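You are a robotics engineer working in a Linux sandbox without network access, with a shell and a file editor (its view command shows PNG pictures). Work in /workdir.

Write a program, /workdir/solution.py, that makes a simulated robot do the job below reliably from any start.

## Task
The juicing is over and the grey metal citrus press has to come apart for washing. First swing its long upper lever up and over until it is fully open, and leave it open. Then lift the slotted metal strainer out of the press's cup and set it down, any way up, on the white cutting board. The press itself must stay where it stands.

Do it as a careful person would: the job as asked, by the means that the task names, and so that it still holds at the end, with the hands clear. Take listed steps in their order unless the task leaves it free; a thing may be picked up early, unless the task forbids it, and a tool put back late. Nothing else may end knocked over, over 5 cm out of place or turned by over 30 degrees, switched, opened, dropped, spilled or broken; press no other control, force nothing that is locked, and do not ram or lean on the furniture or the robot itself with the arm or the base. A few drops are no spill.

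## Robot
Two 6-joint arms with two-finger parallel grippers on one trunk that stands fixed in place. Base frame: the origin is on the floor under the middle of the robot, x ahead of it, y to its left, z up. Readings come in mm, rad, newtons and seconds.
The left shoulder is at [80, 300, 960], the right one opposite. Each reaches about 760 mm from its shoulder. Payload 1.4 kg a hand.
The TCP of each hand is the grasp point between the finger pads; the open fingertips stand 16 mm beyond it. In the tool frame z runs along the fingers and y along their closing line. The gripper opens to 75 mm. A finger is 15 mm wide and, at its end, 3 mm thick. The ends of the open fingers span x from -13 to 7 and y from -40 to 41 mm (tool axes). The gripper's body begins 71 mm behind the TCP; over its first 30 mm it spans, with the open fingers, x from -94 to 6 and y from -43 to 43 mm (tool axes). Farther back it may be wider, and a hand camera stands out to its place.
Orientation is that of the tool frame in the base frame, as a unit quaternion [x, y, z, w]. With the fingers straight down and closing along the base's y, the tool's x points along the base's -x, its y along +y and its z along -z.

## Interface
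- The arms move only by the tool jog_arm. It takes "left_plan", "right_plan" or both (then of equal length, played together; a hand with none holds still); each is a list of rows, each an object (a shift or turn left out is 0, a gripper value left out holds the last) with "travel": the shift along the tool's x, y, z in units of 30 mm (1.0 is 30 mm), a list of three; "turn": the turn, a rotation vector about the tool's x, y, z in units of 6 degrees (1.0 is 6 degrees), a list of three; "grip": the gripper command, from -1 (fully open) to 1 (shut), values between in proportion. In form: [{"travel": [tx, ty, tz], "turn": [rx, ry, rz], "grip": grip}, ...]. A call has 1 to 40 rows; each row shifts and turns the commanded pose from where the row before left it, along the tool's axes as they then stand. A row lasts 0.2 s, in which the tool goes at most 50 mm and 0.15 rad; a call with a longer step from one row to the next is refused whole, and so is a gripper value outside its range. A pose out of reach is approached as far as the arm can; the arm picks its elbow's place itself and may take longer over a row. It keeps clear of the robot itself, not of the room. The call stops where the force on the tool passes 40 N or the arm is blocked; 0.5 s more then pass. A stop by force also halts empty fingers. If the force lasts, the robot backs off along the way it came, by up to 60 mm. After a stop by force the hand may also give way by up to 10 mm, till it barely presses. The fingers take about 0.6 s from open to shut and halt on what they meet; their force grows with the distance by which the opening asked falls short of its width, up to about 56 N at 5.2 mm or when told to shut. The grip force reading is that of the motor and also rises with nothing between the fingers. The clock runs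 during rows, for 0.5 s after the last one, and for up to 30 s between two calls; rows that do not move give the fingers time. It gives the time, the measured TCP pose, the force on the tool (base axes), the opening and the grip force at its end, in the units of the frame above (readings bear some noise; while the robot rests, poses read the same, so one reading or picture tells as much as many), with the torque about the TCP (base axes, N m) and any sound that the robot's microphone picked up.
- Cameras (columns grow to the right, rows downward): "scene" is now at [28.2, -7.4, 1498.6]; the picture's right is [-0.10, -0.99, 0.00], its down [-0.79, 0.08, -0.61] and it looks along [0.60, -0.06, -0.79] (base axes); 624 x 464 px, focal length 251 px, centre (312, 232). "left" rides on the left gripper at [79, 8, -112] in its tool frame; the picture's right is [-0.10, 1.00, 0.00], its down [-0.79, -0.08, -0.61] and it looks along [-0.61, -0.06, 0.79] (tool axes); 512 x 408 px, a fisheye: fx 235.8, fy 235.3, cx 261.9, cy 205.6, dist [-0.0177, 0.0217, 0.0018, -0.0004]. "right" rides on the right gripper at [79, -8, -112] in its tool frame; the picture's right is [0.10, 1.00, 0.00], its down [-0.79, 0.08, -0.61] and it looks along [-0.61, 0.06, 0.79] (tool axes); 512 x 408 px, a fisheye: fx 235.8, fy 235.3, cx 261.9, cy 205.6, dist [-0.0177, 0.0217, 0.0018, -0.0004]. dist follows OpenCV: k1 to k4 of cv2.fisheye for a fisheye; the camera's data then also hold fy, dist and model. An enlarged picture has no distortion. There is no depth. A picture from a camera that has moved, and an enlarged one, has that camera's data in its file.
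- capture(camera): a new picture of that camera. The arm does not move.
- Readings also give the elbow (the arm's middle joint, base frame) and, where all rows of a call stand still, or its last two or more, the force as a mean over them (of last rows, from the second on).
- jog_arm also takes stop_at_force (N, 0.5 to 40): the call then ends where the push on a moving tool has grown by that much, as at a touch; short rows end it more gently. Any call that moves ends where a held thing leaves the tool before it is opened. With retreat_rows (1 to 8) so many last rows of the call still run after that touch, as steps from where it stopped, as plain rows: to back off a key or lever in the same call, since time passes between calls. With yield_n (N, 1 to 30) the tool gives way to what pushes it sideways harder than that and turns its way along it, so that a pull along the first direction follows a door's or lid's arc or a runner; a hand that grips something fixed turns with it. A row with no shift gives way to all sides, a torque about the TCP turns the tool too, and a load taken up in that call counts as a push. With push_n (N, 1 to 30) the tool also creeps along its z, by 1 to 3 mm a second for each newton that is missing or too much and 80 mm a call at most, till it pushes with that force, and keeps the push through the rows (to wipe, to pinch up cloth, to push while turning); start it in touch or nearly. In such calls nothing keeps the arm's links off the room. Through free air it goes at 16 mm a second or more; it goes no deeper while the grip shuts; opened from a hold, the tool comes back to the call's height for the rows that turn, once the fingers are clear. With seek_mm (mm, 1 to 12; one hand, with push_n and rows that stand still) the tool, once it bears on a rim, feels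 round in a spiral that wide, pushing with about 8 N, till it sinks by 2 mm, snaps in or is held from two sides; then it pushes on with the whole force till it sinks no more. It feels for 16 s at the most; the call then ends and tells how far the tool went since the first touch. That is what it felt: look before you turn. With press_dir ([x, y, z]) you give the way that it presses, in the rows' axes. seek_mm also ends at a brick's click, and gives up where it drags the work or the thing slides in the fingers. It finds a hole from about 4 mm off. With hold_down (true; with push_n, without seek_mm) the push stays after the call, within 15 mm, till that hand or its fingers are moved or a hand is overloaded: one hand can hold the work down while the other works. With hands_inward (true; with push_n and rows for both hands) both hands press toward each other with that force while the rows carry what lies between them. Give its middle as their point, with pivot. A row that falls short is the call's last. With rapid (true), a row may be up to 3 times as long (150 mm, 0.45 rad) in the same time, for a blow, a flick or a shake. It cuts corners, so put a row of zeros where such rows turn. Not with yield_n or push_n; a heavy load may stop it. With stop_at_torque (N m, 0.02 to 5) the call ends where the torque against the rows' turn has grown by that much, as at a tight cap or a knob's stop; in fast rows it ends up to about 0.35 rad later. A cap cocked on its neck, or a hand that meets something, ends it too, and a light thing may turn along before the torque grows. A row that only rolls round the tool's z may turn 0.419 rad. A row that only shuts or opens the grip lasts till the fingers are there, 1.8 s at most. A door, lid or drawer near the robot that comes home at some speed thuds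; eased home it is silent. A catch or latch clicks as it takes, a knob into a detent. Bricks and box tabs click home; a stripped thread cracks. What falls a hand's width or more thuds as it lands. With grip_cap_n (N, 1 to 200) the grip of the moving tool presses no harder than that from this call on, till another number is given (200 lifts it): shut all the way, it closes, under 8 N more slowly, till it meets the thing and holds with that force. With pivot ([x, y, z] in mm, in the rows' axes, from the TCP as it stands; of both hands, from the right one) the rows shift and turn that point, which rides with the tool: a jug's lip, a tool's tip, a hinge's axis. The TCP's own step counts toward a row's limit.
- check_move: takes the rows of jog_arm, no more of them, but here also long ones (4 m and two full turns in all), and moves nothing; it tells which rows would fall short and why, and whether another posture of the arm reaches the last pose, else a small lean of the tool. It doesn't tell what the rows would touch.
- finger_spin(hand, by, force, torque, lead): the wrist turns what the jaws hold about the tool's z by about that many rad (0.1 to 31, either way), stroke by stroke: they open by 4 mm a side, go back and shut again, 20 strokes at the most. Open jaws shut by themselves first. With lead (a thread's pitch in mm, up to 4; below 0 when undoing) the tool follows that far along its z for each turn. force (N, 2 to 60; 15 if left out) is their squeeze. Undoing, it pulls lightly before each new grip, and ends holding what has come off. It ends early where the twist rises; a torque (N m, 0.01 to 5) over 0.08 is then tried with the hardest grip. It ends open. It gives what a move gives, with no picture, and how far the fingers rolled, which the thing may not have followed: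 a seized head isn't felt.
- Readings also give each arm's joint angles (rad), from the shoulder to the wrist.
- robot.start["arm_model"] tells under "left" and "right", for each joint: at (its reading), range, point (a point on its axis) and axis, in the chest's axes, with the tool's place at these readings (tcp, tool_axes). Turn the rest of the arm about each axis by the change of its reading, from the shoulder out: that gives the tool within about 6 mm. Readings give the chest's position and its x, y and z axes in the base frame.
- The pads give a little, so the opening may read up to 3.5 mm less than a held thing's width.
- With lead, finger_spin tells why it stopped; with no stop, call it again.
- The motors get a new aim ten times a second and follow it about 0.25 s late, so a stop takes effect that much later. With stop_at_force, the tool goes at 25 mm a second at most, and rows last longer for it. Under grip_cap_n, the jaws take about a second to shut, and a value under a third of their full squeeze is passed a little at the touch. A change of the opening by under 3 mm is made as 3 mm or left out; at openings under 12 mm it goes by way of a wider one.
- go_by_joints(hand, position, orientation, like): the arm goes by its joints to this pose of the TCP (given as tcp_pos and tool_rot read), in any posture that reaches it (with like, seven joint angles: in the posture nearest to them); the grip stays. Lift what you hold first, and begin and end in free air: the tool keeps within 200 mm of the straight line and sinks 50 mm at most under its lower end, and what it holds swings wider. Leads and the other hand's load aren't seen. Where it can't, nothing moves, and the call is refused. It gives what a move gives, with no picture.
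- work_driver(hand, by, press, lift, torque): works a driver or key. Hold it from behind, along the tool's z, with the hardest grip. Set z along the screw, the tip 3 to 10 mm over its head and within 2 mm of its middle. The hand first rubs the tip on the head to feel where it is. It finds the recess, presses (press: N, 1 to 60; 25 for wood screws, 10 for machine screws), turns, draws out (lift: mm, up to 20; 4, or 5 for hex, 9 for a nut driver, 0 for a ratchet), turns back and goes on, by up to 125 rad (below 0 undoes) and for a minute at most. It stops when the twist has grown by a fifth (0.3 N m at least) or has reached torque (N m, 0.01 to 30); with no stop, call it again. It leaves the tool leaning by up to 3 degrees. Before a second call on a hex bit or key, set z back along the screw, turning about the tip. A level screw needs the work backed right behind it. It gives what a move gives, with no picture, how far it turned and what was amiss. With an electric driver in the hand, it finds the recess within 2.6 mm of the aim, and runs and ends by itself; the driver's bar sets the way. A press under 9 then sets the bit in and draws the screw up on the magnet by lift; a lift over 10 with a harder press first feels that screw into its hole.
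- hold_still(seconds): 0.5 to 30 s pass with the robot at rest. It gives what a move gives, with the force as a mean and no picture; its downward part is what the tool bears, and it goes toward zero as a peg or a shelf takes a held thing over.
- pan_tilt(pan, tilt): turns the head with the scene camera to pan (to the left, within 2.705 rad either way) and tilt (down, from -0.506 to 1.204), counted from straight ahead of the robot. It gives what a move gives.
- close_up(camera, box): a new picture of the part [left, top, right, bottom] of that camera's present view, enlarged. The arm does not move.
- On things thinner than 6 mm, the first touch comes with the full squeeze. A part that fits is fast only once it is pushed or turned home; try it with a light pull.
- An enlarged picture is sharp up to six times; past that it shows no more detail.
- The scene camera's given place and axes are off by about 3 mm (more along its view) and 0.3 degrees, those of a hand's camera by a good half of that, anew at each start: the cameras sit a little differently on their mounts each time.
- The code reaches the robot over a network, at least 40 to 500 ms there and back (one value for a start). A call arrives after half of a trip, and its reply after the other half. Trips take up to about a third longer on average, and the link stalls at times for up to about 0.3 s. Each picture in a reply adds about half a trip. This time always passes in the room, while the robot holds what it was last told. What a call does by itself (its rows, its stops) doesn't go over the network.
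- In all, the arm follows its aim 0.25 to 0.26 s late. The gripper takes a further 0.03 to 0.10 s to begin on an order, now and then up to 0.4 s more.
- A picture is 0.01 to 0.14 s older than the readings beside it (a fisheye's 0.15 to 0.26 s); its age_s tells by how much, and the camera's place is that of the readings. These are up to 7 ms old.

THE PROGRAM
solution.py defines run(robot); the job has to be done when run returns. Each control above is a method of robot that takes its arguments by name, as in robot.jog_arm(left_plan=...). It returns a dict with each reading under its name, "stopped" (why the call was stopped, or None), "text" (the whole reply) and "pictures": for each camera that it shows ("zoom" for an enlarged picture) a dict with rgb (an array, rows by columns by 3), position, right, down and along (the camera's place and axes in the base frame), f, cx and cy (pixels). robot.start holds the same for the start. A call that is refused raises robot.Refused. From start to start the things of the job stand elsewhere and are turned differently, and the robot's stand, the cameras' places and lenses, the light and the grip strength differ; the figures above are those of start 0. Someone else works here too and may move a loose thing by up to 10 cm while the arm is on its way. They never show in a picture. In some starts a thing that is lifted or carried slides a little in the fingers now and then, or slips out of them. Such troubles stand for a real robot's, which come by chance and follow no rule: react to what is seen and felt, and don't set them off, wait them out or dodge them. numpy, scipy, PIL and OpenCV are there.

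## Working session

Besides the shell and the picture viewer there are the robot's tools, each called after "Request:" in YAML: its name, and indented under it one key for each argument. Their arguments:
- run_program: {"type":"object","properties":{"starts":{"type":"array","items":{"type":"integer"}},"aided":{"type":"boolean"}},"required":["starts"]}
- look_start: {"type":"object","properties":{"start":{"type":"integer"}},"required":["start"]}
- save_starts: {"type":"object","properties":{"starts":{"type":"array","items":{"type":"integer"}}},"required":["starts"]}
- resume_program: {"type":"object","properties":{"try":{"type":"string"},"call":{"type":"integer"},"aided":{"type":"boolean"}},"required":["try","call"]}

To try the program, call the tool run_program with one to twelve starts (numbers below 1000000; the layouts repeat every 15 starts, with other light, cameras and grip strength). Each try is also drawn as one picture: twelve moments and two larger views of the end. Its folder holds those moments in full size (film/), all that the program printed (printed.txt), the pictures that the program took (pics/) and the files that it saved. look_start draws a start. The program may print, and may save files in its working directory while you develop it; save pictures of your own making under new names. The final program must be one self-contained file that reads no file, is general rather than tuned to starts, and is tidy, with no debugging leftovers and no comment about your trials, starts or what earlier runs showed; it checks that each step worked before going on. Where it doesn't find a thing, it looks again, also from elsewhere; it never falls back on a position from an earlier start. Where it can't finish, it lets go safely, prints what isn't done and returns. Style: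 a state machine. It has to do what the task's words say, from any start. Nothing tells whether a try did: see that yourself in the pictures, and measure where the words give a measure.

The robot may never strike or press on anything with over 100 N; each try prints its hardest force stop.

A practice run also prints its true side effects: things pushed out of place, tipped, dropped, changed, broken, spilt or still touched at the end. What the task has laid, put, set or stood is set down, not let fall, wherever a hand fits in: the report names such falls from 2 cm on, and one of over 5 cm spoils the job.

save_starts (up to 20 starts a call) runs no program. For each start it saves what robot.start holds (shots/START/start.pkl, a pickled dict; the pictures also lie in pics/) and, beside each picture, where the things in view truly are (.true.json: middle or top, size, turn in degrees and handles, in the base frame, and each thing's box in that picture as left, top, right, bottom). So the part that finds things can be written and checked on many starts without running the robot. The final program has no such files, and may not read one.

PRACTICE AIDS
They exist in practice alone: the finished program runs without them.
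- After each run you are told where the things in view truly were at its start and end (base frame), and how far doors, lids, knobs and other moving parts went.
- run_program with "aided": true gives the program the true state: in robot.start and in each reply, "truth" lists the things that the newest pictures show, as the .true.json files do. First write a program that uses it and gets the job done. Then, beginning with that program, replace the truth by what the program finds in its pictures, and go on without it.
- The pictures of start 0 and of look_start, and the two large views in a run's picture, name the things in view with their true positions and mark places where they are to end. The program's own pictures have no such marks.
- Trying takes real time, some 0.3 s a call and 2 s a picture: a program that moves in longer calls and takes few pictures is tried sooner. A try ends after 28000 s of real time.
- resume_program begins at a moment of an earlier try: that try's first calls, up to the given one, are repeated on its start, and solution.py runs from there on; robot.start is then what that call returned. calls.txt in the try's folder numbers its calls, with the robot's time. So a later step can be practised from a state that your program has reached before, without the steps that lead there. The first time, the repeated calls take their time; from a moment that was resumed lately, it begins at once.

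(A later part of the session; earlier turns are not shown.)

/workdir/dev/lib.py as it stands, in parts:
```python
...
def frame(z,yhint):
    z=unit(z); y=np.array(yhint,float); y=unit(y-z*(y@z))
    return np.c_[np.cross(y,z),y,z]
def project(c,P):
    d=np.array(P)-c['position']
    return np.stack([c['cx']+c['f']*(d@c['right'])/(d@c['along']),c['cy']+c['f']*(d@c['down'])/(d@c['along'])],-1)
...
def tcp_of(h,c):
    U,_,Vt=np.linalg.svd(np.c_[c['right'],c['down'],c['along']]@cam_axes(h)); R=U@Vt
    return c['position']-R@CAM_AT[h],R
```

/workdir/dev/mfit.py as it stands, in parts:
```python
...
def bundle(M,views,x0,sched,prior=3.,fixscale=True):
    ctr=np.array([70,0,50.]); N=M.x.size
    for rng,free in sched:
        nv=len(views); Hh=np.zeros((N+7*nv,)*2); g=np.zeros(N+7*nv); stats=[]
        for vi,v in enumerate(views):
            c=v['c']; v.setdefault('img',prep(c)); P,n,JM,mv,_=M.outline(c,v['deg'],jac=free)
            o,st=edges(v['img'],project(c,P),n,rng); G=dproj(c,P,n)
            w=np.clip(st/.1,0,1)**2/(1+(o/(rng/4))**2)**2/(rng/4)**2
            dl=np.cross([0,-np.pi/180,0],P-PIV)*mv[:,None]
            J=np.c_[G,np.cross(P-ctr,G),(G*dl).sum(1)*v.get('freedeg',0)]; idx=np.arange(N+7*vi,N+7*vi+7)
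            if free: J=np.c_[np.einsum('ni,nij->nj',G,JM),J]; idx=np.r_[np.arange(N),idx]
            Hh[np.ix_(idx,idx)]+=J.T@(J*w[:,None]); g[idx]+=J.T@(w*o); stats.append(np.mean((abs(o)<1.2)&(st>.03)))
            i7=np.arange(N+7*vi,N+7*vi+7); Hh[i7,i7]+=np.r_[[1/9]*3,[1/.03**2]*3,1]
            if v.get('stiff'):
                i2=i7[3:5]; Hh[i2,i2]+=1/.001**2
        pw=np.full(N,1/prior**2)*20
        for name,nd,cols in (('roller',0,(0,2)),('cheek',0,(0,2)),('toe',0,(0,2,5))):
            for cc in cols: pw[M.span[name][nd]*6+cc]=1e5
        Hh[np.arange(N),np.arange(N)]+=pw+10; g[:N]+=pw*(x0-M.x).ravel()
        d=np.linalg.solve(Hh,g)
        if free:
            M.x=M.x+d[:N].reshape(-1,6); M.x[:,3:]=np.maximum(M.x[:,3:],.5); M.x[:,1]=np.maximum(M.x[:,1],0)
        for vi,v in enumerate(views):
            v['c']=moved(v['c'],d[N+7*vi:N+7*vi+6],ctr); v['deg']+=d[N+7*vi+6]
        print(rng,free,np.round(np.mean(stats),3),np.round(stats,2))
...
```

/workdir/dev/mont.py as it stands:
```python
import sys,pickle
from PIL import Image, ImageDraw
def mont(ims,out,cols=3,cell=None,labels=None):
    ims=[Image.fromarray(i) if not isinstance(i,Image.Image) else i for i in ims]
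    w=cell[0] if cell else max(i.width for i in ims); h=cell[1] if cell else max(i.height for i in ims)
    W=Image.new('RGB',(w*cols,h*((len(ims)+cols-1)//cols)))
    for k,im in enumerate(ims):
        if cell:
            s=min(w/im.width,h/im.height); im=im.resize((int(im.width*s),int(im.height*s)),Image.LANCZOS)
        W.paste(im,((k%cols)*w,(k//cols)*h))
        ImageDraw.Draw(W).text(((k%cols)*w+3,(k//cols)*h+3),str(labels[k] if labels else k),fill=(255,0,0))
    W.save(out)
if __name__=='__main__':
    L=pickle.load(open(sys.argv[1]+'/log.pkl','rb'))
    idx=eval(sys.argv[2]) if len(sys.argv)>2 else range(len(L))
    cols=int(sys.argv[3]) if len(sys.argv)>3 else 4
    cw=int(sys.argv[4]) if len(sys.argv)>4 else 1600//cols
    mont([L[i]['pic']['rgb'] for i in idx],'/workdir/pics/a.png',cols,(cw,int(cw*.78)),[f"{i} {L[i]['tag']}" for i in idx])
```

View /workdir/pics/b.png

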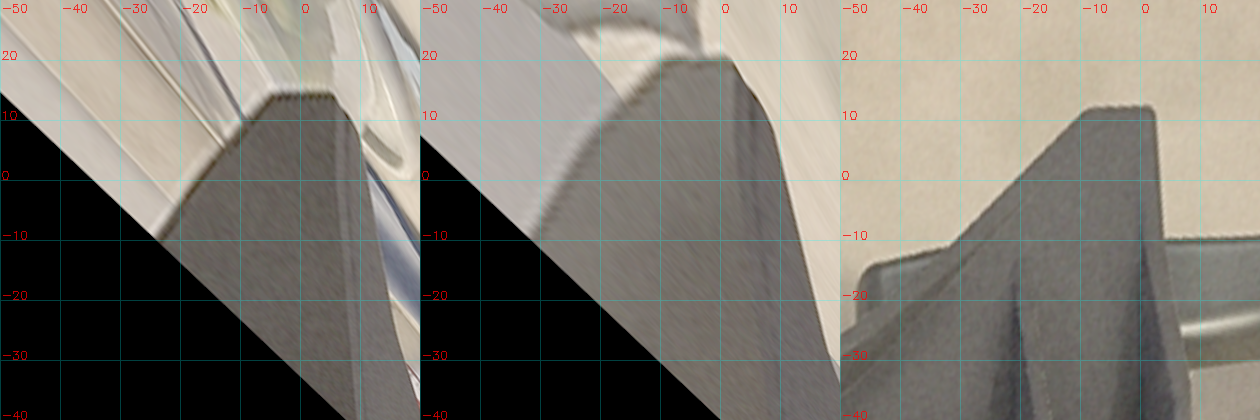

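```bash
cd /workdir/dev; cat > tables.py <<'EOF'
import pickle,sys,numpy as np
def fmt(nodes,ind=8):
    rows=['('+', '.join(f'{v+0:.1f}'.replace('-0.0','0.0').rstrip('0').rstrip('.') for v in n)+')' for n in nodes]
    out=[];line=''
    for r in rows:
        if len(line)+len(r)+ind>97: out.append(line.rstrip()); line=''
        line+=r+', '
    out.append(line.rstrip(', '))
    return ('\n'+' '*ind).join(out)
if __name__=='__main__':
    T=pickle.load(open(sys.argv[1],'rb'))[0]
    for n,v in T.items(): print(f'{n.upper()} = [\n    '+fmt(v[2],4)+']')
EOF
python3 tables.py m2.pkl > t_press.py
cat > c_geom.py <<'EOF'
import cv2
import numpy as np
from scipy.spatial import ConvexHull
from scipy.spatial.transform import Rotation

UP = np.array([0.0, 0.0, 1.0])


# ---------------------------------------------------------------- geometry

def unit(v):
    return np.asarray(v, float) / np.linalg.norm(v)


def pose(place=(0, 0, 0), axes=np.eye(3)):
    T = np.eye(4)
    T[:3, :3], T[:3, 3] = axes, place
    return T


def shift(x, y, z):
    return pose((x, y, z))


def turn(vector, about=(0, 0, 0)):
    """The turn by a rotation vector (rad) about a point."""
    R = cv2.Rodrigues(np.asarray(vector, float))[0]
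    return pose(about - R @ about, R)


def spin(axis, degrees, about=(0, 0, 0)):
    return turn(np.radians(degrees) * np.eye(3)["xyz".index(axis)], about)


def inv(T):
    return pose(-T[:3, :3].T @ T[:3, 3], T[:3, :3].T)


def apply(T, points):
    return np.asarray(points, float) @ T[:3, :3].T + T[:3, 3]


def rotvec(R):
    return Rotation.from_matrix(R).as_rotvec()


def heading(v):
    return float(np.degrees(np.arctan2(v[1], v[0])))


def pointing(place, azimuth, dip):
    """A tool pose with level jaws, the camera beneath, that points along azimuth and dips."""
    return pose(place) @ spin("z", azimuth) @ spin("y", 90 + dip)


def blend(A, B, share):
    R = A[:3, :3] @ turn(share * rotvec(A[:3, :3].T @ B[:3, :3]))[:3, :3]
    return pose(A[:3, 3] + share * (B[:3, 3] - A[:3, 3]), R)


def apart(A, B):
    """Distance (mm) and angle (degrees) between two poses."""
    angle = np.linalg.norm(rotvec(A[:3, :3].T @ B[:3, :3]))
    return float(np.linalg.norm(A[:3, 3] - B[:3, 3])), float(np.degrees(angle))


# ---------------------------------------------------------------- shapes
# A shape is a list of convex parts. A part is the hull of some ellipsoids, each given as
# (x, y, z, rx, ry, rz) in mm, and everything is mirrored in the plane y = 0.

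def unit_ball():
    k = np.arange(130) + 0.5
    h, phi = 1 - 2 * k / len(k), np.pi * (1 + 5 ** 0.5) * k
    t = np.linspace(0, 2 * np.pi, 40, endpoint=False)
    ring = np.c_[np.cos(t), np.sin(t), 0 * t]
    spiral = np.c_[np.sqrt(1 - h * h) * np.cos(phi), h, np.sqrt(1 - h * h) * np.sin(phi)]
    return np.vstack([spiral] + [np.roll(ring, i, axis=1) for i in range(3)])


def solid(nodes, pair=False):
    """One hull across the mirror plane or, as a pair, one on either side of it."""
    half = np.vstack([np.array(n[:3]) + unit_ball() * n[3:] for n in nodes])
    halves = [half, half * [1, -1, 1]]
    return [p[ConvexHull(p).vertices] for p in (halves if pair else [np.vstack(halves)])]


def chain(nodes, pair=False):
    return [p for i in range(len(nodes) - 1) for p in solid(nodes[i:i + 2], pair)]


def placed(T, shape):
    return [apply(T, part) for part in shape]


EOF
cat > c_vision.py <<'EOF'


# ---------------------------------------------------------------- pictures

class View:
    """A pinhole picture with its camera, and the fitting of shapes to the edges in it."""

    def __init__(self, picture, mount=np.eye(4)):
        self.rgb = np.asarray(picture["rgb"])
        self.size = np.array(self.rgb.shape[1::-1])
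        self.f, self.middle = picture["f"], np.array([picture["cx"], picture["cy"]])
        axes = Rotation.from_matrix(np.c_[picture["right"], picture["down"], picture["along"]])
        self.pose = pose(picture["position"], axes.as_matrix()) @ mount
        self.hidden = np.zeros(self.rgb.shape[:2], bool)

    def project(self, points):
        p = apply(inv(self.pose), points)
        return self.middle + self.f * p[..., :2] / np.maximum(p[..., 2:], 1e-3)

    def on_level(self, pixels, height):
        """The points at this height that the pixels show."""
        flat = (np.asarray(pixels, float) - self.middle) / self.f
        rays = np.concatenate([flat, np.ones_like(flat[..., :1])], -1) @ self.pose[:3, :3].T
        eye = self.pose[:3, 3]
        return eye + rays * ((height - eye[2]) / np.minimum(rays[..., 2:], -1e-3))

    def in_front(self, shape):
        return [p for p in shape if ((p - self.pose[:3, 3]) @ self.pose[:3, 2]).min() > 15]

    def mask(self, shape):
        mask = np.zeros(self.rgb.shape[:2], np.uint8)
        for part in self.in_front(shape):
            hull = cv2.convexHull(self.project(part).astype(np.float32))
            cv2.fillConvexPoly(mask, np.round((hull - 0.5) * 16).astype(np.int32), 1, shift=4)
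        return mask > 0

    def hide(self, shape, margin=5):
        grown = cv2.dilate(self.mask(shape).astype(np.uint8), np.ones((2 * margin + 1,) * 2))
        self.hidden |= grown > 0

    def outline(self, shape, step):
        """Points on the shape's visible silhouette, with their outward normals in the picture."""
        points, normals = [np.zeros((0, 3))], [np.zeros((0, 2))]
        for part in self.in_front(shape):
            uv = self.project(part)
            a = cv2.convexHull(uv.astype(np.float32), returnPoints=False)[:, 0]
            b = np.roll(a, -1)
            side = uv[b] - uv[a]
            length = np.linalg.norm(side, axis=1) + 1e-9
            run = np.r_[0, np.cumsum(length)]
            at = np.arange(step / 2, min(run[-1], 5000), step)
            i = np.searchsorted(run, at) - 1
            share = ((at - run[i]) / length[i])[:, None]
            points.append(part[a[i]] * (1 - share) + part[b[i]] * share)
            normals.append(np.c_[side[i, 1], -side[i, 0]] / length[i, None])
        points, normals = np.vstack(points), np.vstack(normals)
        uv, covered = self.project(points), self.mask(shape) | self.hidden
        keep = (uv > 3).all(1) & (uv < self.size - 3).all(1)
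        for reach in (1.5, 4):
            q = np.clip(uv + normals * reach, 0, self.size - 1).astype(int)
            keep &= ~covered[q[:, 1], q[:, 0]]
        return points[keep], normals[keep]

    @cached_property
    def tone(self):
        """Brightness with a little of the warm tint that sets the counter off from metal."""
        root = np.sqrt(self.rgb.astype(np.float32) + 4)
        root /= np.percentile(root.reshape(-1, 3), 75, axis=0).astype(np.float32)
        return cv2.GaussianBlur(root @ np.float32([1, 0.5, -0.5]), (0, 0), 0.8)

    @cached_property
    def edge_distance(self):
        """For each of 16 gradient directions, every pixel's distance to such an edge."""
        gx, gy = (cv2.Sobel(self.tone, cv2.CV_32F, *d) * 500 for d in ((1, 0), (0, 1)))
        edge = cv2.Canny(gx.astype(np.int16), gy.astype(np.int16), 48, 88, L2gradient=True) > 0
        angle = np.arctan2(gy, gx)
        masks = [edge & (np.cos(angle - k * np.pi / 8) > 0.946) for k in range(16)]
        return np.array([cv2.distanceTransform((~m).astype(np.uint8), cv2.DIST_L2, 3) for m in masks])

    def agreement(self, uv, normals, reach):
        """How well outlines (the last axes) lie on edges; a bright inside counts half."""
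        k = np.round(np.arctan2(normals[..., 1], normals[..., 0]) * 8 / np.pi).astype(int)
        x, y = (np.clip(uv[..., i], 0, self.size[i] - 1).astype(int) for i in range(2))
        dark = 1 - self.edge_distance[k % 16, y, x] / reach
        bright = 1 - self.edge_distance[(k + 8) % 16, y, x] / reach
        return np.maximum(np.maximum(dark, bright / 2), 0).mean(-1)

    def edge_offsets(self, uv, normals, reach):
        """Distance along each normal to the likeliest edge, and that edge's strength."""
        s = np.arange(-reach - 1, reach + 1.01, 0.5)
        profile = 0
        for k in (-1.5, 0, 1.5):
            start = uv + k * np.c_[-normals[:, 1], normals[:, 0]] - 0.5
            q = (start[:, None] + normals[:, None] * s[:, None]).astype(np.float32)
            profile = profile + cv2.remap(self.tone, q, None, cv2.INTER_LINEAR,
                                          borderMode=cv2.BORDER_REPLICATE) / 3
        rise, s = profile[:, 4:] - profile[:, :-4], s[2:-2]
        rise = np.maximum(rise, -rise / 2)
        i = np.clip((rise * np.exp(-(s / reach) ** 2)).argmax(1), 1, len(s) - 2)
        a, b, c = (rise[np.arange(len(i)), i + k] for k in (-1, 0, 1))
        return s[i] + np.clip((a - c) / np.minimum(a - 2 * b + c, -1e-6), -2, 2) / 4, b

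    def flow(self, points, frame):
        """How far each point moves in the picture per shift along and turn about a frame's axes."""
        p = apply(inv(self.pose), points)
        axes = self.pose[:3, :3].T
        by_shift = (axes[:2] - (p[:, :2] / p[:, 2:])[..., None] * axes[2]) * (self.f / p[:, 2, None, None])
        by_turn = np.cross((points - frame[:3, 3])[:, None], by_shift)
        return np.concatenate([by_shift @ frame[:3, :3], by_turn @ frame[:3, :3]], -1)

    def score(self, shape):
        """The share of the shape's outline that lies on an edge."""
        points, normals = self.outline(shape, 4)
        if len(points) < 20:
            return 0.0
        offset, strength = self.edge_offsets(self.project(points), normals, 4)
        return float(np.mean(np.exp(-(offset / 1.5) ** 2) * np.clip(strength / 0.04, 0, 1)))

    def fit(self, shape, guess, frame, spread):
        """The pose of a shape near a guess, and its score.

        spread tells how far the guess may be off along (mm) and about (degrees) the frame's axes.
        """
        spread = np.r_[spread[:3], np.radians(spread[3:])]

        def moved(change):
            return frame @ pose(change[:3]) @ turn(change[3:]) @ inv(frame) @ guess

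        def merit(change):
            return self.score(placed(moved(change), shape)) - 0.003 * np.sum((change / spread) ** 2)

        change = np.zeros(6)
        for reaches in ((14, 10, 7, 5), (6, 4, 3, 2)):
            points, normals = self.outline(placed(moved(change), shape), 9)
            if len(points) < 12:
                return guess, 0.0
            rivals = self.search(points, normals, frame, change, spread, reaches)
            change = max((self.settle(shape, moved, frame, c, spread) for c in rivals), key=merit)
        return moved(change), self.score(placed(moved(change), shape))

    def search(self, points, normals, frame, start, spread, reaches):
        """Anneals a swarm of pose changes on the edge maps; gives the best few that differ."""
        random = np.random.default_rng(0)
        uv, flow = self.project(points), self.flow(points, frame)
        motion = np.einsum("nij,nik->jk", flow, flow) / len(points)

        def steps(pixels, count):
            cover = np.linalg.inv(motion * 6 / pixels ** 2 + np.diag(1 / spread ** 2))
            return random.normal(size=(count, 6)) @ np.linalg.cholesky(cover).T

        swarm = start + steps(reaches[0] ** 2 / 1.5, 5000) * 1.3
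        for reach in reaches:
            merit = self.agreement(uv + np.einsum("nij,kj->kni", flow, swarm - start), normals, reach)
            best = swarm[np.argsort(0.004 * ((swarm / spread) ** 2).sum(1) - merit)[:40]]
            swarm = np.vstack([best, np.repeat(best, 35, 0) + steps(0.7 * reach, 1400)])
        rivals = []
        for change in best:
            if len(rivals) < 3 and all((change - c) @ motion @ (change - c) > 12 for c in rivals):
                rivals.append(change)
        return rivals

    def settle(self, shape, moved, frame, change, spread):
        """Draws the outline onto the nearest edges by robust least squares."""
        for reach in (8, 6, 4, 3):
            points, normals = self.outline(placed(moved(change), shape), 5)
            if len(points) < 12:
                break
            offset, strength = self.edge_offsets(self.project(points), normals, reach)
            slope = np.einsum("ni,nij->nj", normals, self.flow(points, frame))
            step = np.zeros(6)
            for _ in range(6):
                miss = (offset - slope @ step) * 3 / reach
                weight = np.clip(strength / 0.08, 0, 1) ** 2 / (1 + miss ** 2) ** 2 / 4
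                step = np.linalg.solve(slope.T @ (slope * weight[:, None]) + np.diag(1 / spread ** 2),
                                       slope.T @ (weight * offset) - change / spread ** 2)
            change = change + step
        return change
EOF
cat > c_press.py <<'EOF'

HINGE = (0, 0, 92)
FULL_SWING = 143
BODY = (solid(CUP) + solid(CHEEK, pair=True) + solid(ROLLER) + solid(LEG, pair=True) + chain(HANDLE)
        + chain(ARCH, pair=True) + solid(TOE, pair=True))
SHUT_LEVER = chain(LEVER) + placed(spin("y", 163, HINGE), solid(PLATE))
HOOK = chain(TAB)


def lever_at(swing):
    return placed(spin("y", -swing, HINGE), SHUT_LEVER)
EOF
cat > mk.sh <<'EOF'
#!/bin/bash
cd /workdir/dev
(echo "from functools import cached_property"; cat c_geom.py t_press.py c_press.py c_vision.py) > core.py
EOF
chmod +x mk.sh; ./mk.sh
cat > t1.py <<'EOF'
from core import *
import pickle,time
np.set_printoptions(suppress=True,precision=1,linewidth=220)
T,views=pickle.load(open('m2.pkl','rb'))
import lib
rng=np.random.default_rng(1)
for i,v in enumerate(views):
    if v.get('stiff'): continue
    V=View(v['c']); shape=BODY+HOOK+lever_at(v['deg']); h='left' if (i<9 or i in(21,22,23,27)) else 'right'
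    fr=pose(*lib.tcp_of(h,v['c'])); out=[]; t=time.time()
    for k in range(4):
        d=rng.normal(size=6)*[4,4,4,.04,.04,.04]
        G=fr@pose(d[:3])@turn(d[3:])@inv(fr)
        P,s=V.fit(shape,G,fr,(6,6,6,3,3,3))
        out.append('%s %.1f %.2f'%(apply(P,[72,0,76])-[72,0,76],apart(P,np.eye(4))[1],s))
    print(i,' | '.join(out),'%.1fs'%((time.time()-t)/4))
EOF
OMP_NUM_THREADS=1 python3 t1.py
```

```text
0 [ 0.  -0.2  0.1] 0.1 0.81 | [-0.  -0.1  0. ] 0.0 0.80 | [ 0.  -0.2  0.1] 0.1 0.81 | [ 0.  -0.1  0. ] 0.1 0.80 0.2s
1 [-0.   0.3 -0.1] 0.6 0.76 | [-0.  -0.1 -0. ] 0.3 0.76 | [ 0.  -0.1  0. ] 0.2 0.76 | [ 0. -0.  0.] 0.1 0.76 0.2s
2 [ 0.   0.1 -0.1] 0.2 0.72 | [ 0.   0.2 -0.1] 0.3 0.72 | [ 0.   0.1 -0. ] 0.3 0.72 | [0. 0. 0.] 0.2 0.72 0.2s
3 [ 0.  0. -0.] 0.0 0.79 | [ 0.  0. -0.] 0.0 0.79 | [0. 0. 0.] 0.0 0.79 | [ 0.  0. -0.] 0.0 0.79 0.2s
4 [-0.  -0.1  0.1] 0.1 0.79 | [ 0. -0.  0.] 0.1 0.80 | [ 0.  -0.2  0.1] 0.1 0.80 | [ 0.  -0.1  0.1] 0.1 0.79 0.2s
5 [ 0.1 -0.2  0.1] 0.1 0.82 | [ 0.  -0.1  0.1] 0.0 0.81 | [ 0.  -0.1  0.1] 0.1 0.82 | [ 0.  -0.1  0.1] 0.1 0.82 0.2s
6 [-0.1 -0.2  0.1] 0.1 0.76 | [-0.3 -0.8  0.3] 0.3 0.76 | [-0.2 -0.4  0.2] 0.1 0.76 | [ 0.3  0.6 -0.3] 0.2 0.75 0.2s
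7 [-0.1  0.1 -0. ] 0.1 0.74 | [-0.1  0.1  0. ] 0.2 0.74 | [-0. -0. -0.] 0.4 0.74 | [-0.1  0.   0. ] 0.1 0.74 0.2s
8 [ 0.   0.1 -0.1] 0.6 0.72 | [ 0.   0.3 -0. ] 0.1 0.72 | [-0.   0.2  0. ] 0.3 0.72 | [ 0.   0.1 -0. ] 0.2 0.72 0.2s
9 [-0.1  0.1 -0.1] 0.0 0.68 | [-0.1  0.1 -0.1] 0.0 0.68 | [-0.2  0.1 -0.1] 0.0 0.68 | [0. 0. 0.] 0.1 0.67 0.2s
10 [-0.1 -0.  -0.1] 0.0 0.70 | [-0.  -0.  -0.1] 0.0 0.70 | [-0.2 -0.  -0.2] 0.1 0.70 | [-0.1 -0.  -0.2] 0.1 0.70 0.2s
11 [-0.1  0.1 -0.1] 0.1 0.71 | [ 0.2 -0.   0.2] 0.1 0.71 | [ 0.1 -0.   0.1] 0.1 0.71 | [0. 0. 0.] 0.0 0.70 0.2s
12 [-0.1 -0.  -0.1] 0.1 0.66 | [-0.1 -0.  -0.1] 0.1 0.65 | [-0.1 -0.  -0.1] 0.0 0.66 | [-0.3  0.  -0.2] 0.0 0.66 0.2s
13 [ 0.  -0.1 -0. ] 0.0 0.71 | [-0.3 -0.3 -0.3] 0.1 0.71 | [0.1 0.  0.1] 0.1 0.71 | [-0.  -0.1 -0.1] 0.0 0.71 0.2s
14 [ 0.  0. -0.] 0.1 0.66 | [ 0.1 -0.   0.1] 0.1 0.66 | [0.1 0.  0.1] 0.1 0.65 | [-0.1  0.1 -0.2] 0.1 0.65 0.2s
15 [-0.  -0.1  0.1] 0.3 0.82 | [ 0.   0.1 -0.1] 0.1 0.82 | [ 0. -0.  0.] 0.2 0.82 | [-0.   0.1 -0. ] 0.2 0.83 0.2s
17 [-0.  -0.1  0.3] 0.4 0.71 | [ 0.2 -0.1  0.1] 0.1 0.71 | [ 0.2 -0.1  0.1] 0.1 0.71 | [ 0.  -0.1  0.4] 0.5 0.70 0.2s
18 [ 0.2 -0.   0.2] 0.1 0.78 | [-0.  -0.   0.3] 0.3 0.78 | [ 0.  -0.   0.3] 0.2 0.78 | [ 0.  -0.   0.3] 0.2 0.78 0.3s
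19 [0.1 0.  0.4] 0.3 0.61 | [ 0.2 -0.   0.6] 0.5 0.60 | [ 0.1 -0.   0.5] 0.3 0.60 | [ 0.1 -0.   0.3] 0.3 0.60 0.3s
20 [2.1 0.4 2.5] 0.6 0.53 | [2.1 0.4 2.5] 0.6 0.53 | [2.1 0.5 2.5] 0.6 0.53 | [2.1 0.4 2.4] 0.6 0.53 0.3s
21 [-0.   0.2 -0. ] 0.3 0.58 | [ 0.  -0.2  0.1] 0.1 0.58 | [ 0.  -0.1  0.1] 0.1 0.58 | [ 0.  -0.2  0.1] 0.1 0.58 0.2s
22 [-0.1  0.1  0. ] 0.2 0.69 | [-0.   0.1  0. ] 0.1 0.69 | [-0.1  0.1  0. ] 0.1 0.69 | [-0.1  0.2 -0. ] 0.2 0.69 0.2s
23 [ 0.  -0.1  0.1] 0.2 0.68 | [ 0.  -0.1  0.1] 0.3 0.67 | [ 0.  -0.1  0.1] 0.2 0.67 | [ 0.  -0.1  0. ] 0.1 0.67 0.3s
27 [-0.   0.1 -0.1] 0.1 0.69 | [-0.   0.1 -0. ] 0.1 0.69 | [-0.   0.  -0.1] 0.1 0.69 | [-0.  0. -0.] 0.1 0.69 0.2s
28 [-0.2  0.1 -0.1] 0.1 0.66 | [-0.1 -0.  -0. ] 0.1 0.66 | [ 0. -0. -0.] 0.1 0.66 | [-0.1  0.  -0.1] 0.1 0.66 0.2s
29 [-0.7  0.2  0. ] 0.1 0.70 | [ 0.1 -0.1 -0. ] 0.1 0.70 | [-0.4  0.1  0. ] 0.1 0.71 | [-0.5  0.1  0.1] 0.1 0.70 0.2s
```

```bash
cd /workdir/dev; cat > c_arm.py <<'EOF'


# ---------------------------------------------------------------- arms

class Kinematics:
    JOINTS = [0, 1, 3, 4, 5, 6]

    def __init__(self, model, chest):
        self.zero, self.range = (np.array(model[k])[self.JOINTS] for k in ("at", "range"))
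        self.points = np.array(model["point"])[self.JOINTS] + chest
        self.axes = np.array([unit(model["axis"][j]) for j in self.JOINTS])
        axes = Rotation.from_matrix(np.array(model["tool_axes"]).T).as_matrix()
        self.tool = pose(np.array(model["tcp"]) + chest, axes)

    def forward(self, angles):
        """The tool's pose, and the point and the axis of each joint."""
        T, points, axes = np.eye(4), [], []
        for point, axis, angle in zip(self.points, self.axes, angles - self.zero):
            points.append(apply(T, point))
            axes.append(T[:3, :3] @ axis)
            T = T @ turn(axis * angle, point)
        return T @ self.tool, np.array(points), np.array(axes)

    def solve(self, goal, angles, margin=0.08):
        """Joint angles for a tool pose, well within the joints' ranges, or None."""
        low, high = self.range[:, 0] + margin + [0, 0, 0.2, 0, 0, 0], self.range[:, 1] - margin
        for _ in range(30):
            T, points, axes = self.forward(angles)
            miss = np.r_[goal[:3, 3] - T[:3, 3], 200 * rotvec(goal[:3, :3] @ T[:3, :3].T)]
            if np.linalg.norm(miss) < 0.5:
                return angles
            J = np.r_[np.cross(axes, T[:3, 3] - points).T, 200 * axes.T]
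            step = np.linalg.solve(J.T @ J + 100 * np.eye(6), J.T @ miss)
            angles = np.clip(angles + step * min(1, 0.4 / np.abs(step).max()), low, high)
        return None
EOF
sed -i 's/c_vision.py)/c_vision.py c_arm.py)/' mk.sh; ./mk.sh
cat > x_bot.py <<'EOF'

import pickle
np.set_printoptions(suppress=True,precision=1,linewidth=200)
CAM_AT={'left':np.array([79,8,-112.]),'right':np.array([79,-8,-112.])}
def cam_axes(h):
    s=1 if h=='left' else -1
    return np.array([[-0.10*s,1,0],[-0.79,-0.08*s,-0.61],[-0.61,-0.06*s,0.79]])
FINGER=[(-4,1.5,15,1,1.5,1),(4,1.5,15,1,1.5,1),(-27,5,-10,1,5,1),(6,5,-10,1,5,1),(-65,12,-45,1,12,1),(7,12,-45,1,12,1)]
def fingers(gap):
    return solid([(n[0],n[1]+gap/2,*n[2:]) for n in FINGER],pair=True)
class Bot:
    def __init__(s,robot):
        s.robot=robot; s.r=robot.start; s.log=[]; s.cmd={h:s.pose(h) for h in ('left','right')}
    def pose(s,h): return pose(s.r[h+'_tcp_pos'],Rotation.from_quat(s.r[h+'_tool_rot']).as_matrix())
    def path(s,h,wps,gap=None,step=30,astep=7,still=0,quiet=False,**kw):
        A=s.cmd[h]; rows=[]
        for B in wps:
            d,an=apart(A,B); n=int(max(1,np.ceil(d/step),np.ceil(an/astep))); L=A
            for k in range(1,n+1):
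                N=blend(A,B,k/n); D=inv(L)@N; L=N
                rows.append(dict(travel=list(D[:3,3]/30),turn=list(np.degrees(rotvec(D[:3,:3]))/6)))
            A=B
        rows+=[dict(travel=[0,0,0]) for _ in range(still)]
        if gap is not None:
            rows=rows or [{}]; rows[0]['grip']=float(np.clip(1-2*gap/75,-1,1))
        bad=False
        for i in range(0,len(rows),40):
            s.r=s.robot.jog_arm(**{h+'_plan':rows[i:i+40]},**kw)
            if s.r['stopped'] or 'out of reach' in s.r['text']:
                bad=True; print([l for l in s.r['text'].split('\n') if 'reach' in l or 'stop' in l]); break
        M=s.pose(h)
        if not quiet: print('%.1f'%s.r['time'],h,M[:3,3],'err',M[:3,3]-A[:3,3],np.degrees(rotvec(M[:3,:3]@A[:3,:3].T)),s.r['stopped'],'F',s.r[h+'_wrist_force'],'gap',s.r[h+'_finger_gap'],s.r[h+'_gripper_force'],[l for l in s.r['text'].split('\n') if 'sound' in l or 'heard' in l])
        s.cmd[h]=M if bad else A
        return not bad
    def go(s,h,T,**kw): return s.path(h,[T],**kw)
    def keep(s,r,name,tag):
        d={k:v for k,v in {**s.r,**r}.items() if k not in('pictures','text')}
        d['pic']=r['pictures'][name]; d['tag']=tag; s.log.append(d); return d['pic']
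    def snap(s,cam,tag=''): return s.keep(s.robot.capture(camera=cam),cam,(cam,'full',tag))
    def zoom(s,cam,box,tag=''): return s.keep(s.robot.close_up(camera=cam,box=[int(v) for v in box]),'zoom',(cam,'zoom',tag))
    def scene_zoom(s,P,half=52,tag=''):
        if not hasattr(s,'sc'): s.sc=View(s.snap('scene'))
        m=s.sc.project(P)
        return s.zoom('scene',[m[0]-half,m[1]-half*.744,m[0]+half,m[1]+half*.744],tag)
    def hand_zoom(s,h,pts,tag='',pad=15):
        d=(apply(inv(s.pose(h)),pts)-CAM_AT[h])@cam_axes(h).T
        r=np.hypot(d[:,0],d[:,1]); th=np.arctan2(r,d[:,2])
        uv=np.array([261.9,205.6])+235.6*d[:,:2]*(th/r)[:,None]
        lo=np.clip(uv.min(0)-pad,[60,20],[400,300]); hi=np.clip(uv.max(0)+pad,100,[460,390])
        return s.zoom(h,[*lo,*hi],tag)
    def save(s): pickle.dump(s.log,open('log.pkl','wb'))
    def tr(s,*names):
        print([{k:v for k,v in t.items() if k in('name','centre','yaw','tilt','now','foot_top_z','size')} for t in s.log[-1].get('truth',[]) if any(n in t['name'] for n in names)])
EOF
cat > e5.py <<'EOF'
def run(robot):
    b=Bot(robot); h='right'
    shape=BODY+HOOK+lever_at(143)
    P=pose((550,112,910))@spin('z',243)
    V=View(b.scene_zoom(apply(P,[50,0,70]),70,'open'))
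    P,s=V.fit(shape,P,P,(8,8,3,.3,.3,3)); print('scene',P[:3,3],heading(P[:3,0]),s)
    G=pointing((70.5,0,74),180,27)@shift(0,0,-16)
    def look(P,tag):
        V=View(b.hand_zoom(h,apply(P,[[0,45,100],[0,-45,100],[10,40,0],[10,-40,0],[15,0,150],[120,0,30]]),tag))
        V.hide(placed(b.pose(h),fingers(b.r[h+'_finger_gap'])))
        P2,s=V.fit(shape,P,b.pose(h),(6,6,6,3,3,3))
        print(' look',tag,apply(P2,[72,0,76]),np.degrees(rotvec(P2[:3,:3]@P[:3,:3].T)),'%.2f'%s,'tip at',apply(inv(P2)@b.pose(h),[0,0,16]))
        return P2
    b.go(h,pointing((350,-200,1120),30,35))
    b.go(h,P@G@shift(0,0,-70),still=1); P=look(P,'70')
    b.go(h,P@G@shift(0,0,-25),step=15,still=1); P=look(P,'25')
    b.go(h,b.cmd[h]@inv(b.pose(h))@P@G@shift(0,0,-8),step=8,still=1); P=look(P,'8')
    for k in range(4):
        b.go(h,b.cmd[h]@inv(b.pose(h))@P@G,step=5,still=1); P=look(P,'0')
        if apart(b.pose(h),P@G)[0]<1: break
    b.path(h,[],gap=24,still=2); P=look(P,'near')
    b.path(h,[],gap=0,still=3,grip_cap_n=200); look(P,'shut')
    b.scene_zoom(apply(P,[50,0,70]),52,'shut'); b.tr('press','strainer')
    for du,dz in ((0,10),(1,20),(3,20),(5,20),(6,25),(30,20)):
        b.go(h,pose(P[:3,:3]@[du,0,dz])@b.cmd[h],step=8,still=1)
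        look(P,'up'); b.scene_zoom(apply(P,[50,0,110]),60,'up'); b.tr('press','strainer')
    b.save()
EOF
cat core.py x_bot.py e5.py > ../solution.py
```

```text
(no output)
```

Request:
resume_program:
  try: "runs/003_start1"
  call: 31
  aided: true

```text
start 1: the program ran to its end; ended at 64 s after 40 calls; force stops 0; side effects: strainer is still touched; picture: runs/007_start1/film.png
truly, at the start (base frame, mm): citrus press lever middle [526.0, 65.0, 994.0], turned to 143.0 degrees (shut 143.0, open 0.0); slotted strainer middle [528.0, 73.0, 962.0], turned 63.0 degrees; board top [474.0, -292.0, 921.0], turned -95.0 degrees; seasoning sachet middle [424.0, 270.0, 915.0], turned -140.0 degrees; avocado chunk middle [531.0, 275.0, 932.0]; tablespoon middle [524.0, 265.0, 972.0], turned -11.0 degrees; avocado chunk middle [534.0, 310.0, 936.0]; tomato piece middle [541.0, 266.0, 944.0]; dark blue dishcloth middle [454.0, 487.0, 919.0], its own corners [[598.0, 481.0, 914.0], [482.0, 625.0, 916.0], [318.0, 490.0, 913.0], [424.0, 356.0, 918.0]], 82% lying open; tomato piece middle [562.0, 292.0, 955.0]; avocado chunk middle [550.0, 348.0, 934.0]; tomato piece middle [558.0, 353.0, 959.0]; tomato piece middle [564.0, 336.0, 961.0]; avocado chunk middle [561.0, 284.0, 937.0]; tomato piece middle [572.0, 317.0, 954.0]; tomato piece middle [571.0, 366.0, 963.0]
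truly, at the end (base frame, mm): citrus press lever middle [567.0, 148.0, 1040.0], turned to -0.0 degrees (shut 143.0, open 0.0); slotted strainer middle [507.0, 38.0, 1069.0], turned 64.0 degrees; board top [474.0, -292.0, 921.0], turned -95.0 degrees; citrus press middle [508.0, 34.0, 960.0], turned 63.0 degrees; seasoning sachet middle [424.0, 270.0, 915.0], turned -140.0 degrees; lemon middle [541.0, -207.0, 949.0], turned -65.0 degrees; lemon half middle [422.0, -198.0, 930.0]; tablespoon middle [524.0, 265.0, 972.0], turned -11.0 degrees; avocado chunk middle [534.0, 310.0, 936.0]; tomato piece middle [558.0, 353.0, 959.0]; tomato piece middle [564.0, 336.0, 961.0]; avocado chunk middle [531.0, 275.0, 932.0]; tomato piece middle [541.0, 266.0, 944.0]; tomato piece middle [562.0, 292.0, 955.0]; tomato piece middle [559.0, 273.0, 953.0]; dark blue dishcloth middle [454.0, 487.0, 919.0], its own corners [[598.0, 481.0, 914.0], [482.0, 625.0, 916.0], [318.0, 490.0, 913.0], [424.0, 356.0, 918.0]], 82% lying open
truly, parts that move: citrus press lever turns from 143 (shut) to 0 (open) degrees: 143 at the start, -0 to 143 on the way, -0 at the end
: [526.0, 74.0, 976.0], 'size': [69.0, 89.0, 85.0], 'yaw': 64.0, 'tilt': 6, 'foot_top_z': [929.0, 1023.0]}, {'name': 'citrus press', 'centre': [508.0, 34.0, 960.0], 'size': [198.0, 97.0, 100.0], 'yaw': 63.0, 'tilt': 0, 'foot_top_z': [910.0, 1010.0]}]
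56.9 right [ 511.7   37.1 1027.5] err [ -0.5   1.1 -16.5] [-1.2  1.8 -0.2] None F [0.4, -0.1, -3.2] gap 11.4 57.2 []
 look up [516.8  52.5 989. ] [-0.3  0.2  0.9] 0.51 tip at [ 73.4   1.2 107. ]
[{'name': 'citrus press lever', 'centre': [567.0, 148.0, 1040.0], 'now': -0.0}, {'name': 'slotted strainer', 'centre': [524.0, 73.0, 996.0], 'size': [69.0, 89.0, 85.0], 'yaw': 64.0, 'tilt': 7, 'foot_top_z': [948.0, 1043.0]}, {'name': 'citrus press', 'centre': [508.0, 34.0, 960.0], 'size': [198.0, 97.0, 100.0], 'yaw': 63.0, 'tilt': 0, 'foot_top_z': [910.0, 1010.0]}]
59.0 right [ 509.6   32.6 1048.8] err [ -0.4   1.6 -15.1] [-1.1  1.8 -0.4] None F [-6.1, -1.3, -4.7] gap 11.4 57.6 []
 look up [516.3  51.2 990.8] [0.8 0.  0.8] 0.45 tip at [ 75.7   0.6 126.6]
[{'name': 'citrus press lever', 'centre': [567.0, 148.0, 1040.0], 'now': -0.0}, {'name': 'slotted strainer', 'centre': [521.0, 68.0, 1017.0], 'size': [69.0, 89.0, 85.0], 'yaw': 64.0, 'tilt': 8, 'foot_top_z': [969.0, 1065.0]}, {'name': 'citrus press', 'centre': [508.0, 34.0, 960.0], 'size': [198.0, 97.0, 100.0], 'yaw': 63.0, 'tilt': 0, 'foot_top_z': [910.0, 1010.0]}]
61.2 right [ 506.5   28.1 1073. ] err [ -0.8   3.2 -15.7] [-1.1  1.8 -0.4] None F [-0.7, 0.2, -2.8] gap 11.4 56.7 []
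 look up [515.7  51.5 988.7] [ 0.8 -0.5  1.2] 0.58 tip at [ 79.8   0.4 153.1]
[{'name': 'citrus press lever', 'centre': [567.0, 148.0, 1040.0], 'now': -0.0}, {'name': 'slotted strainer', 'centre': [518.0, 64.0, 1041.0], 'size': [69.0, 89.0, 85.0], 'yaw': 64.0, 'tilt': 9, 'foot_top_z': [993.0, 1089.0]}, {'name': 'citrus press', 'centre': [508.0, 34.0, 960.0], 'size': [198.0, 97.0, 100.0], 'yaw': 63.0, 'tilt': 0, 'foot_top_z': [910.0, 1010.0]}]
63.7 right [ 494.6    1.6 1099.6] err [ 1.3  3.8 -8.4] [-0.6  1.  -0.3] None F [3.3, 2.4, 1.0] gap 11.4 57.2 []
 look up [515.5  51.4 988.8] [ 0.8 -0.5  1.3] 0.56 tip at [107.5   1.5 180.9]
[{'name': 'citrus press lever', 'centre': [567.0, 148.0, 1040.0], 'now': -0.0}, {'name': 'slotted strainer', 'centre': [507.0, 38.0, 1069.0], 'size': [69.0, 89.0, 85.0], 'yaw': 64.0, 'tilt': 8, 'foot_top_z': [1021.0, 1117.0]}, {'name': 'citrus press', 'centre': [508.0, 34.0, 960.0], 'size': [198.0, 97.0, 100.0], 'yaw': 63.0, 'tilt': 0, 'foot_top_z': [910.0, 1010.0]}]
```

```bash
cd /workdir; head -24 runs/007_start1/printed.txt | cut -c1-330 | sed "s/{'name': 'citrus press lever[^}]*}, //"; python3 dev/mont.py runs/007_start1 "[5,-16,-15,-14,-13,-10,-9,-6,-5,-4,-2,-1]" 4 2>&1 | tail -1
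```

```text
scene [546.4 111.6 912.2] -116.1860059349492 0.6845213640660635
34.0 right [ 349.4 -199.3 1122.2] err [-0.6  0.7  2.2] [-0.1  0.1  0.2] None F [3.1, -0.5, 3.9] gap 75.0 0.1 []
36.6 right [ 480.5  -24.  1024.6] err [-1.  -3.4 -0.6] [-0.5  0.3 -0.6] None F [-2.6, -1.6, 1.5] gap 75.0 0.2 []
 look 70 [515.3  51.4 990.5] [0.2 0.7 1.1] 0.57 tip at [140.9   0.5 102.6]
38.7 right [ 499.    17.3 1005.8] err [-1.7 -2.3 -1.3] [-0.3 -0.2  0.2] None F [-3.9, -1.8, -0.8] gap 75.0 0.0 []
 look 25 [516.3  50.7 989.7] [ 0.2 -0.   0. ] 0.59 tip at [95.4 -1.8 84.8]
40.6 right [ 509.1   33.7 1001.8] err [-0.6 -1.2  1.9] [ 0.1 -0.2  0.3] None F [1.1, -0.6, 1.8] gap 75.0 0.1 []
 look 8 [518.9  53.7 989.9] [ 0.   0.  -0.2] 0.58 tip at [80.  -0.6 80.8]
42.5 right [510.7  40.1 993.5] err [-3.5 -3.2  0.3] [-0.1  0.3  0.1] None F [-4.7, -2.4, 0.5] gap 75.0 0.2 []
 look 0 [518.1  53.4 988.5] [0.1 0.2 0. ] 0.58 tip at [72.9 -1.  73.7]
44.0 right [514.   42.  994.8] err [-2.2 -3.   1.3] [-0.   0.  -0.2] None F [-3.9, -2.2, 0.1] gap 75.0 0.0 []
 look 0 [518.4  53.  988.6] [ 0.  -0.   0.1] 0.62 tip at [69.5  0.7 75. ]
45.5 right [514.   41.8 994. ] err [-1.3 -2.6  1.5] [-0.  -0.3 -0.4] None F [-2.4, -1.1, 0.3] gap 75.0 0.0 []
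 look 0 [518.3  53.1 988.4] [-0.  -0.1  0. ] 0.61 tip at [69.7  0.9 74.4]
47.0 right [513.7  42.  994.1] err [-0.5 -2.1  2. ] [-0.  -0.4 -0.5] None F [-3.2, -2.0, 0.0] gap 75.0 0.0 []
 look 0 [518.1  52.7 988.5] [ 0.  0. -0.] 0.61 tip at [69.3  0.5 74.4]
49.0 right [514.4  41.4 994.2] err [ 0.2 -2.7  2.1] [ 0.1 -0.4 -0.6] None F [-2.5, -1.9, 0.7] gap 27.9 33.7 []
 look near [512.2  53.2 988.9] [ 1.1 -0.5 -2.7] 0.66 tip at [67.2  6.7 74.1]
['stopped in row 3 (right hand): the held thing left the tool; the commanded pose is now the measured one']
51.0 right [513.9  41.  994.1] err [-0.3 -3.1  2. ] [ 0.2 -0.3 -0.4] stopped in row 3 (right hand): the held thing left the tool; the commanded pose is now the measured one F [-0.4, 0.4, 0.2] gap 11.7 57.0 []
 look shut [514.6  52.6 988.4] [-0.1 -0.2  0.8] 0.64 tip at [68.5  4.  74.4]
[{'name': 'slotted strainer', 'centre': [528.0, 76.0, 965.0], 'size': [69.0, 89.0, 85.0], 'yaw': 64.0, 'tilt': 4, 'foot_top_z': [920.0, 1010.0]}, {'name': 'citrus press', 'centre': [508.0, 34.0, 960.0], 'size': [198.0, 97.0, 100.0], 'yaw': 63.0, 'tilt
52.9 right [513.5  40.  995.8] err [-0.4 -0.7 -8.3] [-0.4  0.4 -0.1] None F [-1.5, -1.1, -1.6] gap 11.7 57.3 []
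 look up [515.3  51.7 989.9] [-0.8 -0.3  1.3] 0.62 tip at [69.1  3.1 74.5]
```

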